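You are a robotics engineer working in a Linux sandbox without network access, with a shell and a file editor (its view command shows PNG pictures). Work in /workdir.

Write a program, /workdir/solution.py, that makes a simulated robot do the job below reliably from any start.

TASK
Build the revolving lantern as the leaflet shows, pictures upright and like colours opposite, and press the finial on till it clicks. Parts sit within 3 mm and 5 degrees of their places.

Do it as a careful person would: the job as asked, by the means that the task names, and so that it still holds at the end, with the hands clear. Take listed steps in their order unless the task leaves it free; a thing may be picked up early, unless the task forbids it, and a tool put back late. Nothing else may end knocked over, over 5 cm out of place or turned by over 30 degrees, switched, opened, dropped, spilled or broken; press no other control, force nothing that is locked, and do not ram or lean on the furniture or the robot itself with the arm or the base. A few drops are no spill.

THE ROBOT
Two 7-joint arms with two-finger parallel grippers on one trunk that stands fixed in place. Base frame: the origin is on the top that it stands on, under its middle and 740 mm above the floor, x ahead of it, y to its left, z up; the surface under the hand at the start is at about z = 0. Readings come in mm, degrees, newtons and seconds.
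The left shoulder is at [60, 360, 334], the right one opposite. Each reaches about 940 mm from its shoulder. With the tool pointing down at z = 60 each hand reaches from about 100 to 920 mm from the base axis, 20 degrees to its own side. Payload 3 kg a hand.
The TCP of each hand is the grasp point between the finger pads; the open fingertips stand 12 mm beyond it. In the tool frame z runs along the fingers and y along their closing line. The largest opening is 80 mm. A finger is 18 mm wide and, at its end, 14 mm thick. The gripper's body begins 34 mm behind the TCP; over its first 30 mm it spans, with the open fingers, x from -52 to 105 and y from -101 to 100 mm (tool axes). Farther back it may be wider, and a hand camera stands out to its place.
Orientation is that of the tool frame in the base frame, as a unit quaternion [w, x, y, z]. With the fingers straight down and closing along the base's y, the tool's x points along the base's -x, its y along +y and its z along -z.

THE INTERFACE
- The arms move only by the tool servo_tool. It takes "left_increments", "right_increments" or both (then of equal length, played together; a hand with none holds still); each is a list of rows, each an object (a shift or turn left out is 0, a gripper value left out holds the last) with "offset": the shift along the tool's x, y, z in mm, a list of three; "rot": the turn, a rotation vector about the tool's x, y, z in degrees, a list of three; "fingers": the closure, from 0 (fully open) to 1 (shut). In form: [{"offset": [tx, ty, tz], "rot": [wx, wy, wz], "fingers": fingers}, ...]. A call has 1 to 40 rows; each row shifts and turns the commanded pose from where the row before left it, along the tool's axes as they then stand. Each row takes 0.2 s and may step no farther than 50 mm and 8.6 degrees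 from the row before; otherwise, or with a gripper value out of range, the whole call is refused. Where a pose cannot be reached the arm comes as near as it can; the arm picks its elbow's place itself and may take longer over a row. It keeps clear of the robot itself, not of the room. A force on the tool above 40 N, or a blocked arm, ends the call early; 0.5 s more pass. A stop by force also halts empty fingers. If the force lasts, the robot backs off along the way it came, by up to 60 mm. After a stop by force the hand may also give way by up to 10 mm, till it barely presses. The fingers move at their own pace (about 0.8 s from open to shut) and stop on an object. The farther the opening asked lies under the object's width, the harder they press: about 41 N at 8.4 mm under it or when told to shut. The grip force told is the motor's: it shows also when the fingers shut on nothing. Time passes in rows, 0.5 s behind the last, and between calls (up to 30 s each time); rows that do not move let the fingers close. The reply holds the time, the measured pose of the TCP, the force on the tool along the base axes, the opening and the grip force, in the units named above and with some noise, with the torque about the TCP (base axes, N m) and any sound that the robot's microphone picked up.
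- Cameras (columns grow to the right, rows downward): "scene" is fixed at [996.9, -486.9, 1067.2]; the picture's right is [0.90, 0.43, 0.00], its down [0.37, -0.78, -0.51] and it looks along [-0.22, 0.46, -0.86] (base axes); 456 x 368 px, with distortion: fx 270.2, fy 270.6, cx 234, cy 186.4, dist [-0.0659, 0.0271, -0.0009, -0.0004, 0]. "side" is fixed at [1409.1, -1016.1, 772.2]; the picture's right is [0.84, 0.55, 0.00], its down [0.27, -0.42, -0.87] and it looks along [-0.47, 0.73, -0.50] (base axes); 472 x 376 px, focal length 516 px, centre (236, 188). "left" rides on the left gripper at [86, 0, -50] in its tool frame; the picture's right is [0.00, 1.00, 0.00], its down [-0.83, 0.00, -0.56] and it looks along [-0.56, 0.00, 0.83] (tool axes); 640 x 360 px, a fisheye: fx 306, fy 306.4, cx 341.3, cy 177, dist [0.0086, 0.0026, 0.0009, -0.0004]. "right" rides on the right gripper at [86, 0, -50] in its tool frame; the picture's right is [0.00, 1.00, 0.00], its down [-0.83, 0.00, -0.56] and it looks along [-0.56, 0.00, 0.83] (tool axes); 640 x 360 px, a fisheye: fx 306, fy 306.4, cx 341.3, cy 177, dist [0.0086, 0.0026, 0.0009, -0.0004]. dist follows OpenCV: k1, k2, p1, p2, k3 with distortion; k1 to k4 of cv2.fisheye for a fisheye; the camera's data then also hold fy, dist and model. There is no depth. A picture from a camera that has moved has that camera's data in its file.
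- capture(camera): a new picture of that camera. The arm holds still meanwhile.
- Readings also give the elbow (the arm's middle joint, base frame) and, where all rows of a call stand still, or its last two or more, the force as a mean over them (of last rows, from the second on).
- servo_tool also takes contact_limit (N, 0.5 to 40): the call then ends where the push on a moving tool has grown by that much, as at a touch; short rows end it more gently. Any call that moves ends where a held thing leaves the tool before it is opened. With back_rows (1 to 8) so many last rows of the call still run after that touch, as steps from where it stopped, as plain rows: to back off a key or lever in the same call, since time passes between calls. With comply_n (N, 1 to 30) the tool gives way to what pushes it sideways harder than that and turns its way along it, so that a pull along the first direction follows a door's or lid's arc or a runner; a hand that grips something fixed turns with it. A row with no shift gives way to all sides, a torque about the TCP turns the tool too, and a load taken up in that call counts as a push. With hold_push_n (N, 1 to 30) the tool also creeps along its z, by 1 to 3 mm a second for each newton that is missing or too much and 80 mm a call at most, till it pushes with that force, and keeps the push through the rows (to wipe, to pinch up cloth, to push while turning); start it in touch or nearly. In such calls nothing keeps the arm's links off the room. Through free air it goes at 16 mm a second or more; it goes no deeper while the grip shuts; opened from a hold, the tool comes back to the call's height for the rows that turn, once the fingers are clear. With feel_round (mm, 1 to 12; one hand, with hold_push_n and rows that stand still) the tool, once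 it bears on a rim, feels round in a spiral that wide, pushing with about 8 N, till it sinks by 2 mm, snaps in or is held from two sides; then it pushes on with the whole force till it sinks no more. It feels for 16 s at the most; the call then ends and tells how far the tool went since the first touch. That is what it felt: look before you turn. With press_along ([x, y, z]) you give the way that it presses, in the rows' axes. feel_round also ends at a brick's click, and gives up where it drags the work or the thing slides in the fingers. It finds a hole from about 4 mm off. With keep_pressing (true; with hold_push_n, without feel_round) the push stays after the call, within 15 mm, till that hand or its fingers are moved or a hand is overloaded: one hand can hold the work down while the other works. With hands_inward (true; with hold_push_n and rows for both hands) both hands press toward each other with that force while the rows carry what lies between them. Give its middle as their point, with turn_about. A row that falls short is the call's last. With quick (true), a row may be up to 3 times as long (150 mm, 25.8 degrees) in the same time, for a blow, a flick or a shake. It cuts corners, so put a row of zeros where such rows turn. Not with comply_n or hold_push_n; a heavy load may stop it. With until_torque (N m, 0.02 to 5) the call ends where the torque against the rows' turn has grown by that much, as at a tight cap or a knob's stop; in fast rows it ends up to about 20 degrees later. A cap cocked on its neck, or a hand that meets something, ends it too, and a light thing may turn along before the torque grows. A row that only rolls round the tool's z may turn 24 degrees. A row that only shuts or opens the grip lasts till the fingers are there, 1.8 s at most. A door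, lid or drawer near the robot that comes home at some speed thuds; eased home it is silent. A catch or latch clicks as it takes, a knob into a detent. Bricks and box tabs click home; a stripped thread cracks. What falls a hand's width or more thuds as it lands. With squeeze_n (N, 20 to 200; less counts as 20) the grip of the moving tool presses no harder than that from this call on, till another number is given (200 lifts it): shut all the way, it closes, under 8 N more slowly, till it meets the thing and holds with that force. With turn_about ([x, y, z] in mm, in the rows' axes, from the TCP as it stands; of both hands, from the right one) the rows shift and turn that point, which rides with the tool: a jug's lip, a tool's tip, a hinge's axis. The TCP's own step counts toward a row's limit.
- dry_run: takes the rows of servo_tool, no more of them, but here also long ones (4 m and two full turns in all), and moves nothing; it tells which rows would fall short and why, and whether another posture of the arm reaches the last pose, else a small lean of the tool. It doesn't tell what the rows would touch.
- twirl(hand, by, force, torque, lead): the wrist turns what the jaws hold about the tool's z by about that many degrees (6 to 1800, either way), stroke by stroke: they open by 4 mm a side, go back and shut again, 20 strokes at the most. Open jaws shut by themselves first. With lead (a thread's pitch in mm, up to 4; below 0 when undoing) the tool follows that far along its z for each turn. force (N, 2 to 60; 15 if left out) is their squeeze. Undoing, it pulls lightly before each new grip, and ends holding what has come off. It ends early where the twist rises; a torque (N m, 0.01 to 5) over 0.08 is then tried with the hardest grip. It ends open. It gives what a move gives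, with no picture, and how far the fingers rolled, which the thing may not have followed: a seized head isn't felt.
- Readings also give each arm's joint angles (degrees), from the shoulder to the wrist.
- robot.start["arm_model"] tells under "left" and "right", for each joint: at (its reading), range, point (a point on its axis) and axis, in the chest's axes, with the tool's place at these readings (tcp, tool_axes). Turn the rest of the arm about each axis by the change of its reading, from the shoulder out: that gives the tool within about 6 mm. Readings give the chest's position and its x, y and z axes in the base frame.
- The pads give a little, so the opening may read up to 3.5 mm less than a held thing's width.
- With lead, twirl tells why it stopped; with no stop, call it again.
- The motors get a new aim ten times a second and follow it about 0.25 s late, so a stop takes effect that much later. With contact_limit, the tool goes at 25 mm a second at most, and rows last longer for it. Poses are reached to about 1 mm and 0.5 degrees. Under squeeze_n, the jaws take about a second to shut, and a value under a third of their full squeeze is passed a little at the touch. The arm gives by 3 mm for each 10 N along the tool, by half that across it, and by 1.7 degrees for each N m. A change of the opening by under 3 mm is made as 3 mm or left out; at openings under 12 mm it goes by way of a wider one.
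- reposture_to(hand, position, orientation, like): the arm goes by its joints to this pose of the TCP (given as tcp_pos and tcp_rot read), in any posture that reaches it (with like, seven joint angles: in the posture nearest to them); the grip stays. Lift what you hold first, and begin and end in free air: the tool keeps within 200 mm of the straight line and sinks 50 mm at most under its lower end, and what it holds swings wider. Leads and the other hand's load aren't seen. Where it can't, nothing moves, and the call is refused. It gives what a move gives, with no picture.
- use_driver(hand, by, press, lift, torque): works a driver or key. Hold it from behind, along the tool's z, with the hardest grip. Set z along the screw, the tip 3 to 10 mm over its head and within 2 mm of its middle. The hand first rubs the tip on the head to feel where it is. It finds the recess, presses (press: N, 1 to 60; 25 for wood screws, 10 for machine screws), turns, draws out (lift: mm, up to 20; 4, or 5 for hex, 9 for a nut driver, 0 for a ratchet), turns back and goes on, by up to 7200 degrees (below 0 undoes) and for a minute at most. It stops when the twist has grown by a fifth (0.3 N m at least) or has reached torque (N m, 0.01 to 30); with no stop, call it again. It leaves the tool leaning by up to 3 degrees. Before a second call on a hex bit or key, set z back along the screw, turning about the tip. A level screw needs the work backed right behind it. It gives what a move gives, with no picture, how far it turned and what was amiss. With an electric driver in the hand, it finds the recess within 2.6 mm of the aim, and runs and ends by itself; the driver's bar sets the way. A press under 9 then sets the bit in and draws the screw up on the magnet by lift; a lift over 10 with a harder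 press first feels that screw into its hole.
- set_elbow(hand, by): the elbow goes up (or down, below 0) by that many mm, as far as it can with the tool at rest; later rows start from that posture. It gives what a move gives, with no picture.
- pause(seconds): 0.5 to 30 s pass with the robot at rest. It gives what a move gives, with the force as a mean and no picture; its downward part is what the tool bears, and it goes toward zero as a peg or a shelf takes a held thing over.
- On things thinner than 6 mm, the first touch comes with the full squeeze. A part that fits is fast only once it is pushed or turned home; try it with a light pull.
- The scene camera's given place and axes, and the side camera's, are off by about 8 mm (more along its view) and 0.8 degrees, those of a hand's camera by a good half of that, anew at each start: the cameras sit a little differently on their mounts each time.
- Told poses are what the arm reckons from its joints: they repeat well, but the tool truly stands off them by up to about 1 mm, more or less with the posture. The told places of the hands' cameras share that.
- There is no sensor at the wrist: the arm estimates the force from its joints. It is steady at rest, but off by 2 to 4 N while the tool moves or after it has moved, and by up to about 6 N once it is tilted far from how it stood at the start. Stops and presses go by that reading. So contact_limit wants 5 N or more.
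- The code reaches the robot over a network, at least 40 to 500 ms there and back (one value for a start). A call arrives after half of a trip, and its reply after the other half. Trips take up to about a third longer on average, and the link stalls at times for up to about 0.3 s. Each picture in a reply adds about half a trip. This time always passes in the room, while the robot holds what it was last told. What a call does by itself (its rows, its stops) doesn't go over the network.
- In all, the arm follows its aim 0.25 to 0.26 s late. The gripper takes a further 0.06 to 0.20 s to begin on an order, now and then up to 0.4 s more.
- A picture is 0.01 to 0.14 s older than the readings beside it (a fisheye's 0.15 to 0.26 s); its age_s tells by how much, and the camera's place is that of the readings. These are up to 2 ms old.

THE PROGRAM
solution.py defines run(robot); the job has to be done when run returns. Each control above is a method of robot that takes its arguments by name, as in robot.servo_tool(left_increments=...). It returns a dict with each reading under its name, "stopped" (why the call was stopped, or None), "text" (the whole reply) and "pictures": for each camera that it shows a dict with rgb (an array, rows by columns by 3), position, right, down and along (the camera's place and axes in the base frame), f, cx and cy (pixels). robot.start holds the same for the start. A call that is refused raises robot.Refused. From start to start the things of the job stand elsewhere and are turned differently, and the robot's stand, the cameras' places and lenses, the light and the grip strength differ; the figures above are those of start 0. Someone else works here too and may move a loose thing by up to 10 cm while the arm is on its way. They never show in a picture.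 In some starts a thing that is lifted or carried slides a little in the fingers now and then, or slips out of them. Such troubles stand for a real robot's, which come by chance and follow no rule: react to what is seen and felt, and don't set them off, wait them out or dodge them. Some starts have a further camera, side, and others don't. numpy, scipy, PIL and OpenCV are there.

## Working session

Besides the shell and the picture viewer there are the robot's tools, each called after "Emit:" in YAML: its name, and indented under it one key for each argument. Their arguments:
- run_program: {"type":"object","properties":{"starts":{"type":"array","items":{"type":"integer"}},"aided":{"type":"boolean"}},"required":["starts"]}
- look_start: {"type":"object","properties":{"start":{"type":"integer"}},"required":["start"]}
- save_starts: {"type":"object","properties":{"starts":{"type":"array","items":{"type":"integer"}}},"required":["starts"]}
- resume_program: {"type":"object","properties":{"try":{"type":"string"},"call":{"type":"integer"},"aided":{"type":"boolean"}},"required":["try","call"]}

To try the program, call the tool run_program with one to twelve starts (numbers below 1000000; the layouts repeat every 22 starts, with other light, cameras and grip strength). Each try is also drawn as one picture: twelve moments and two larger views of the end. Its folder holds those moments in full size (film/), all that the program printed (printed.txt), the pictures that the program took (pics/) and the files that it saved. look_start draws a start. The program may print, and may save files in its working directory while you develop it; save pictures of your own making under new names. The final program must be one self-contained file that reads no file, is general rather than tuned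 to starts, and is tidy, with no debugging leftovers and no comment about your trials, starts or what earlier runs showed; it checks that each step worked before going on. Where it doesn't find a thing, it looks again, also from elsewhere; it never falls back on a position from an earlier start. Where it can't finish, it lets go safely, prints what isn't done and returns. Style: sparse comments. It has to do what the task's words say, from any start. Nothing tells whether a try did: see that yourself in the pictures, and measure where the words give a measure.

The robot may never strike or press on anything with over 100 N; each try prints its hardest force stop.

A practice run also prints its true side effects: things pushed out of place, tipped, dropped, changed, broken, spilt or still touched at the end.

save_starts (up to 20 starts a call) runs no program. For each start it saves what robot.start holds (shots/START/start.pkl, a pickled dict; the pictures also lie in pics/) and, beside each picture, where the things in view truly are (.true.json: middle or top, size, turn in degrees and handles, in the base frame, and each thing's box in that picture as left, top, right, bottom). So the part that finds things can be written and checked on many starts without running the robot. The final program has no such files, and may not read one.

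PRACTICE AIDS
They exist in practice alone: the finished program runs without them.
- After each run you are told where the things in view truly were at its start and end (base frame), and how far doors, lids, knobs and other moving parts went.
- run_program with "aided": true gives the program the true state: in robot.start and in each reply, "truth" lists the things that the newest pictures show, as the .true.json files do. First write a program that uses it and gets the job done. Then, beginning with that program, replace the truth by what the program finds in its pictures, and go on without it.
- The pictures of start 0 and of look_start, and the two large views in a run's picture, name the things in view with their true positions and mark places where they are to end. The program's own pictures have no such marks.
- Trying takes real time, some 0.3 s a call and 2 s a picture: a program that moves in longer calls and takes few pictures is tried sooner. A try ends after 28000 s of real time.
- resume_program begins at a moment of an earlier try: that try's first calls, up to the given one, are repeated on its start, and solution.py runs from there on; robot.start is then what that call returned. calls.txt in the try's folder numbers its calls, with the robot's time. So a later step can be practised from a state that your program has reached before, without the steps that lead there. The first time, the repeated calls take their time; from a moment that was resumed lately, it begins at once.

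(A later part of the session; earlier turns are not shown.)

```bash
cd /workdir; cat src/d_view.py; cat dev/mock.py; cat dev/x9.py; cat dev/x11.py
```

```text
# ---------------------------------------------------------------- pictures

def ramp(x, start, end):
    return np.clip((x - start) / (end - start), 0, 1)


def likeness(paint, rgb):
    """How well colours, given relative to the table's grey, match a paint (0 to 1)."""
    r, g, b = np.moveaxis(np.maximum(rgb, .05), -1, 0)
    warm, blue, bright = np.log(r / g), np.log(b / g), np.maximum(r, g)
    if paint in ('red', 'lacquer'):
        return ramp(warm, .4, .75) * ramp(blue, -.35, -.2) * ramp(bright, .3, .45)
    if paint == 'maroon':
        return ramp(warm, .14, .32) * ramp(blue, -.25, -.14)
    if paint == 'slit':
        return ramp(warm, .36, .18)
    if paint == 'green':
        return ramp(warm, -.15, -.35)
    if paint in ('wood', 'gold', 'fan'):
        return ramp(blue, -.1, -.22) * ramp(warm, 0, .08) * ramp(warm, .8, .55)
    if paint == 'cream':
        return ramp(bright, 1.15, 1.4) * ramp(blue, -.02, -.06) * ramp(warm, .2, .1)
    if paint == 'ivory':
        return ramp(blue, -.04, -.09) * ramp(warm, .18, .11) * ramp(bright, .5, .7)
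    if paint == 'colour':
        return ramp(np.hypot(warm, blue), .2, .3)
    if paint == 'white':
        return ramp(np.minimum(g, b), .85, 1.3)
    if paint == 'dark':
        return ramp(bright, .95, .65)
    if paint == 'black':
        return ramp(bright, .6, .35)
    if paint == 'pink':
        return ramp(warm, .2, .3) * ramp(warm, .75, .6) * ramp(blue, -.16, .06) * ramp(bright, .55, .75)
    if paint == 'yellow':
        return ramp(blue, -.48, -.62) * ramp(warm, .6, .45) * ramp(warm, -.15, -.05) * ramp(bright, .55, .75)
    if paint == 'print':
        return np.maximum(ramp(warm, .25, .4), ramp(blue, -.5, -.65))
    return ramp(np.hypot(warm, blue), .2, .1) * ramp(bright, .5, .7)


CAMERA = pose(86, 0, -50, pitch=-34)


def finger_boxes(gap):
    return [s for y in (-1, 1) for s in (box(9.5, 8, -8, 13, 0, y * (gap / 2 + 7.5)),
                                         box(11, 14, -36, -8, 0, y * (gap / 2 + 15)))]


class View:
    """A picture from a hand's fisheye camera."""

    def __init__(self, picture, hand, tool, gap):
        self.hand, self.tool, self.rgb = hand, tool, picture['rgb']
        self.told = np.eye(4)
        self.told[:3, :3] = Rotation.from_matrix(
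            np.array([picture['right'], picture['down'], picture['along']], float).T).as_matrix()
        # The place told with the picture wanders against that of the tool, so it is not used.
        self.told[:3, 3] = (tool @ CAMERA)[:3, 3]
        self.pose, self.slack = self.told, 0.
        self.focal = np.array([picture['f'], picture.get('fy', picture['f'])])
        self.centre = np.array([picture['cx'], picture['cy']])
        self.lens = np.r_[picture['dist'][3::-1], 1]
        self.size = np.array(self.rgb.shape[1::-1])
        self.fingers = placed(tool, finger_boxes(gap))
        self.image = None

    @property
    def eye(self):
        return self.pose[:3, 3]

    def project(self, points):
        X = (points - self.eye) @ self.pose[:3, :3]
        r = np.hypot(X[..., 0], X[..., 1]) + 1e-9
        angle = np.minimum(np.arctan2(r, X[..., 2]), 1.5)
        return X[..., :2] * (angle * np.polyval(self.lens, angle**2) / r)[..., None] * self.focal + self.centre

    def local_rays(self, pixels):
        x = (pixels - self.centre) / self.focal
        angle = radius = np.linalg.norm(x, axis=-1) + 1e-9
        for _ in range(4):
            angle = radius / np.polyval(self.lens, angle**2)
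        return np.concatenate([x * (np.sin(angle) / radius)[..., None], np.cos(angle)[..., None]], -1)

    def rays(self, pixels):
        return self.local_rays(pixels) @ self.pose[:3, :3].T

    def shows(self, pixels, margin=3):
        inside = ((pixels > margin) & (pixels < self.size - 1 - margin)).all(-1)
        return inside & (np.linalg.norm((pixels - self.centre) / self.focal, axis=-1) < 1.04)

    def sees(self, points, solids=(), slack=3.):
        distance = np.linalg.norm(points - self.eye, axis=1)
        first = cast(self.fingers + list(solids), self.eye, unit(points - self.eye)).min(0)
        return self.shows(self.project(points)) & (first > distance - slack)

    def read(self, image, pixels):
        pixels = pixels.astype(np.float32)
        return cv2.remap(image, pixels[..., 0], pixels[..., 1], cv2.INTER_LINEAR, borderMode=cv2.BORDER_REPLICATE)

    def colours(self, points):
        return self.read(self.image, self.project(points)[None])[0]

    def balance(self, grey):
        """Scales the colours by the table's grey, or by the one given if too little of the table shows."""
        table = grid(np.arange(660, 930, 10), np.arange(-550, 450, 10), [0])
        pixels = self.project(table)
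        seen = self.read(self.rgb, pixels[None])[0][self.sees(table)].astype(float)
        seen = seen[np.ptp(seen, axis=1) < .2 * seen.max(1)]
        if len(seen) > 150:
            grey = np.median(seen, 0)
        self.image = cv2.GaussianBlur((self.rgb / grey).astype(np.float32), (0, 0), .6)
        return grey


def grid(*axes):
    return np.array(list(itertools.product(*axes)), float)
# kinematic dry run of the whole plan, no pictures
import build,sys
build.load('/workdir/dev/hooks.py')
from data import *
import sol,time
from feas2 import scene
LOG=[]
sol.log=lambda *a: LOG.append(' '.join(map(str,a)))
sol.checkpoint=lambda *a: None
def clutter(s):
    fn=rundir(s)+'/clutter.pkl'
    if not os.path.exists(fn): pickle.dump([tuple(c) for c in Maps(survey(s),scene(s).solids(),(500,920),(-560,560)).clutter()],open(fn,'wb'))
    return [Solid(*c) for c in pickle.load(open(fn,'rb'))]
class Rob:
    class Refused(Exception): pass
class Mock(Builder):
    def __init__(self,s):
        r=Rob(); r.start=pickle.load(open(f'/workdir/shots/{s%22}/start.pkl','rb')); super().__init__(r); self.scene=scene(s%22)
        if s>=22:
            g=np.random.default_rng(s)
            for _ in range(200):
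                n=LOOSE[g.integers(8)]; d=np.r_[g.uniform(-70,70,2),0]; T=moved(self.scene.poses[n],d)
                b=cover(solids_of(n,T))
                if 480<b[:,0].min() and b[:,0].max()<925 and clearances(self.scene.solids([n]+self.scene.riders(n)),b).min()>12: self.scene.move(n,T); LOG.append(f'MOVED {n} {d}'); break
        self.q={h:self.posture(h,*PARKING) for h in HANDS}; self.g=dict.fromkeys(HANDS,80.); self.homes=dict(self.scene.poses)
        P=sorted(self.parts('panel'),key=lambda n:self.scene.poses[n][0,3]); self.yellow={P[1],P[3]}; self.n=0; self.clutter=clutter(s%22); self.room=(99,)
    def tool(self,h): return self.arms[h].frames(self.q[h])[0,7]
    def joints(self,h): return self.q[h]
    def gap(self,h): return self.g[h]
    def call(self,control,**k):
        self.n+=1
        if control=='reposture_to': self.q[k['hand']]=self.arms[k['hand']].from_readings(k['like'])
    def glide(self,h,T,*a,**k):
        self.n+=1; q=self.arms[h].follow(self.q[h][None],T[None],6)[0]
        if np.isnan(q[0]): LOG.append(f'SHORTFALL {h} {T[:3,3]}'); raise Failed('falls short')
        self.q[h]=q; c=clearances(self.scene.solids(),self.arms[h].balls(q)).min(); self.room=min(self.room,(round(float(c)),LOG[-1][:18]))
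    def fingers(self,h,g,**k): self.g[h]=g or (14 if self.loads[OTHER[h]] else HANDLING[kind_of(self.target)].width)
    def grasp(self,g): self.target=g.name; super().grasp(g)
    def locate(self,*a): return True
    def look(self,*a,**k): pass
    def measure_load(self,*a): pass
    def force(self,h): return 0
    def seek(self,*a): pass
    def check(self,*a): pass
    def watch(self,*a,**k): pass
    def press(self,*a): self.clicked=True
    def sight(self,h,*a,**k): return self.loads[h[0]].in_hand
if __name__=='__main__':
  for s in map(int,sys.argv[1:]):
    LOG.clear(); b=Mock(s); t=time.time(); end='ok'
    try: b.build(); b.withdraw()
    except Failed as e: end=f'FAILED {e}'
    open(f'/tmp/mock{s}.txt','w').write('\n'.join(LOG))
    out=[]
    for l in LOG:
        w=l.split()
        if w[0]=='JOB': out.append(f'{w[1][:2]}{w[2][0]}{w[6]}:{w[4].lstrip("0")}')
        elif w[0] in('DRAG','STROKE','TROUBLE','SHORTFALL','MOVED'): out.append('<'+' '.join(w if w[0]!='STROKE' else [w[0],w[2][:4]]+w[-4:])[:60]+'>')
        elif w[0]=='RAKE': out.append(f'<RAKE {w[1]} {float(w[2]):.2f}>')
        elif w[:2]==['NOTE','witness']: out.append('w'+w[2].lstrip('0'))
        elif w[0]=='ROUTE' and (w[2]!='25' or int(w[3])>3): out.append(f'[m{w[2]}/{w[3]}]')
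        elif w[0]=='carry': out.append(f'<c{w[2][0]}{w[3]}>')
        elif w[0]=='FINIAL': out.append(f'F{w[1][1:]}/{w[2][1:]}')
    print(s,end,b.room,f'{time.time()-t:.0f}s',' '.join(out),flush=True)
DROPS=[]
WORD={'light':'light','spindle':'spindle','drum':'drum','post':'grooved','panel':'lantern panel','frame':'top frame','roof':'roof','finial':'finial'}
def drop(b,hand,goal,rnd):
    arm,load=b.arms[hand],b.loads[hand]
    balls=np.vstack([arm.hand_balls(b.gap(hand)),cover(solids_of(load.name,load.in_hand))])
    solids=b.obstacles()+b.bulk(OTHER[hand],b.joints(OTHER[hand]))
    legs=route(arm,b.joints(hand),goal,balls,solids,25) or route(arm,b.joints(hand),goal,balls,solids,8)
    L=np.array([np.abs(p-q).max() for p,q in zip(legs,legs[1:])]); at=rnd.uniform()*L.sum()
    for p,q,l in zip(legs,legs[1:],L):
        q=p+(q-p)*min(1,at/l)
        for x in np.linspace(p,q,int(np.abs(q-p).max())+2)[1:]: b.swing(hand,x)
        at-=l
        if at<=0: break
    b.scene.poses[load.name],b.loads[hand]=b.held(hand),None
    b.fingers(hand,HANDLING[kind_of(load.name)].opening); b.call('pause',seconds=2)
def collect(b,name,hand):
    last=b.scene.poses[name][:3,3]; truth={}; cap=b.robot.capture
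    def capture(**k):
        r=cap(**k)
        for t in r.get('truth') or []: truth[t['name'],tuple(np.round(np.array(t['centre'])/5))]=t
        return r
    class R:
        def __getattr__(s,k): return capture if k=='capture' else getattr(real,k)
    real=b.robot; b.robot=R()
    def remoteness(lookout):
        eye = apply(inv(b.arms[lookout[0]].frames(lookout[1])[0, 7] @ CAMERA), last)
        return np.linalg.norm(eye)**3 / eye[2]**2
    P=b.scene.poses.pop(name)
    b.nudge(hand, np.clip(260 - b.tool(hand)[2, 3], 0, 50) * UP, 40, gap=80)
    views=[b.look(hand)]
    for hand,q in sorted([(h, b.posture(h, *v)) for h in HANDS for v in SURVEY], key=remoteness)[:6]:
        b.approach(hand,q); views.append(b.look(hand))
    b.robot=real; kind=kind_of(name)
    known=[apply(T,middle_of(kind)) for n,T in b.scene.poses.items() if kind_of(n)==kind]
    ts=[t for t in truth.values() if WORD[kind] in t['name'] and all(np.linalg.norm(k-t['centre'])>12 for k in known) and not any(np.linalg.norm(np.array(t['centre'])-d['truth'][0]['centre'])<6 for d in DROPS if d['truth'])]
    DROPS.append(dict(name=name,last=last,views=[v.index for v in views],truth=ts,poses=dict(b.scene.poses),carriers=dict(b.scene.carriers),clutter=[tuple(c) for c in b.clutter],all=list(truth.values())))
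    pickle.dump(DROPS,open('drops.pkl','wb'))
    print(name,'from',last.round(),'->',[(t['centre'],t.get('tilt'),t.get('foot_top_z')) for t in ts])
    others=b.scene.solids()
    maps=Maps(views,others+b.clutter,(max(last[0]-200,480),min(last[0]+200,960)),(last[1]-200,last[1]+200))
    for s,T in maps.find_fallen(kind,30):
        if ts and np.linalg.norm(apply(T,middle_of(kind))-ts[0]['centre'])<15:
            b.scene.poses[name+'#x']=fit(views,LOOKS[kind],T,[4,4,4,5,5,5],others,T@pose(*middle_of(kind)))[0]; break
def run(robot):
    b=Builder(robot); rnd=np.random.default_rng(int(abs(robot.start['left_tcp_pos'][0])*10+abs(robot.start['right_tcp_pos'][1])*10))
    try:
        b.begin()
        mode=MODE
        for kind in mode[0]:
            while b.waiting(kind): b.persist(b.add,kind)
        for kind in mode[1]:
            try:
                ghosts={n:b.scene.poses.pop(n) for n in list(b.scene.poses) if n.endswith('x')}
                b.scene.straighten(); h=HANDLING[kind]; names=b.waiting(kind)
                b.scene.poses.update({n:T for n,T in ghosts.items()})
                name=names[rnd.integers(len(names))]; sc=b.scene.copy()
                if h.support not in sc.poses or sc.carriers.get(h.support,'base')!='base' or (h.support!='base' and h.support not in sc.carriers):
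                    sc.poses[h.support]=sc.poses['base']@pose(z={'light':18,'frame':128,'roof':132}[h.support])
                plan=max(b.plans(name,[sc.poses[name]],sc,b.seatings(kind,sc))[0],key=lambda p:p.score*rnd.uniform(.5,1))
                if not plan.score: print(name,'no plan'); continue
                b.pick(plan.grasp); hand=plan.grasp.hand
                drop(b,hand,b.posture(hand,MEETING,-90,0,0) if kind=='spindle' else plan.start,rnd); collect(b,name,hand)
            except Failed as e:
                print(kind,e)
                for hand in HANDS: b.loads[hand]=None; b.fingers(hand,80); b.nudge(hand,30*UP)
    except Exception: print(traceback.format_exc()[-600:])
    finally: dump()
def lay(b, name=None):
    """dev: topples a panel on a free spot"""
    b.scene.straighten()
    name = name or b.waiting('panel')[1]
    solids = b.obstacles()[:-2]
    spots = grid(range(520, 781, 10), range(-300, 400, 10), [10], [0])
    c = clearances(solids, spots, 200); spot = spots[c.argmax()]; print('spot', spot, c.max())
    best = (0,)
    for hand in HANDS:
        pick = b.reach(hand, 'panel', [b.scene.poses[name]], [HOVER * UP], b.obstacles([name]))
        poses = np.array([pose(*spot[:2], 2, yaw) @ pose(0, 55) for yaw in range(0, 360, 30)])
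        put = b.reach(hand, 'panel', poses, [HOVER * UP], b.obstacles([name]))
        s = put.scores * pick.scores * outlook('panel'); i, k = np.unravel_index(s.argmax(), s.shape)
        if s[i, k] > best[0]: best = (s[i, k], hand, Grasp(hand, name, pick.grips[0, k], pick.starts[0, k]), put.starts[i, k], poses[i])
    _, hand, grasp, start, T = best
    b.pick(grasp); b.travel(hand, start)
    H = b.held(hand); T = facing(T, H, 2); sgn = np.sign(T[:3, 1] @ (spot[:3] - T[:3, 3]))
    b.glide(hand, T @ pose(z=2, roll=-14 * sgn) @ inv(b.loads[hand].in_hand), 40)
    b.loads[hand] = None; b.fingers(hand, 30); b.nudge(hand, 70 * UP, 60)
    b.scene.note(name, pose(*spot[:2], 2)); b.seek(name, hand)
    print('laid', b.scene.poses[name].round(2), [(t['centre'], t.get('tilt')) for t in b.state.get('truth') or [] if 'panel' in t['name']])
    return name
def run(robot):
    b = Builder(robot)
    try:
        b.begin()
        name = lay(b); checkpoint(b, 'laid')
        for squeeze in (20, 200):
            T = b.scene.poses[name]; c = apply(T, middle_of('panel'))
            best = (0,)
            for sx, sz in grid((-1, 1), (-1, 1)):
                corner = apply(T, (48 * sx, 0, 54.5 + 54.5 * sz)); out = unit(T[:3, 0] * sx + T[:3, 2] * sz)
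                for spin in (0, 180):
                    tool = tool_pose(np.r_[(corner - 8 * out)[:2], 13], np.degrees(np.arctan2(out[1], out[0])), 0, spin)
                    for hand in HANDS:
                        s, q = rate(b.arms[hand], tool[None], [HOVER * UP], 56, b.obstacles([name]), b.joints(hand))
                        if s[0] > best[0]: best = (s[0], hand, tool, q[0])
            _, hand, tool, q = best
            b.fingers(hand, 56); b.approach(hand, q); b.look(hand)
            b.glide(hand, moved(tool, 8 * UP), 40); b.glide(hand, moved(tool, -4 * UP), 10, contact_limit=5)
            print('down', b.tool(hand)[:3, 3], b.force(hand)); b.nudge(hand, .7 * UP, 10)
            b.fingers(hand, 0, squeeze_n=squeeze); print('gap', b.gap(hand)); b.look(hand); print('gap', b.gap(hand))
            b.nudge(hand, 30 * UP, 20); print('gap', b.gap(hand)); b.look(hand); b.call('pause', seconds=8); print('gap', b.gap(hand))
            b.nudge(hand, -29 * UP, 20); b.fingers(hand, 56); b.nudge(hand, 60 * UP, 60); b.locate(hand, name)
    except Exception: print(traceback.format_exc()[-600:])
    finally: dump()
```

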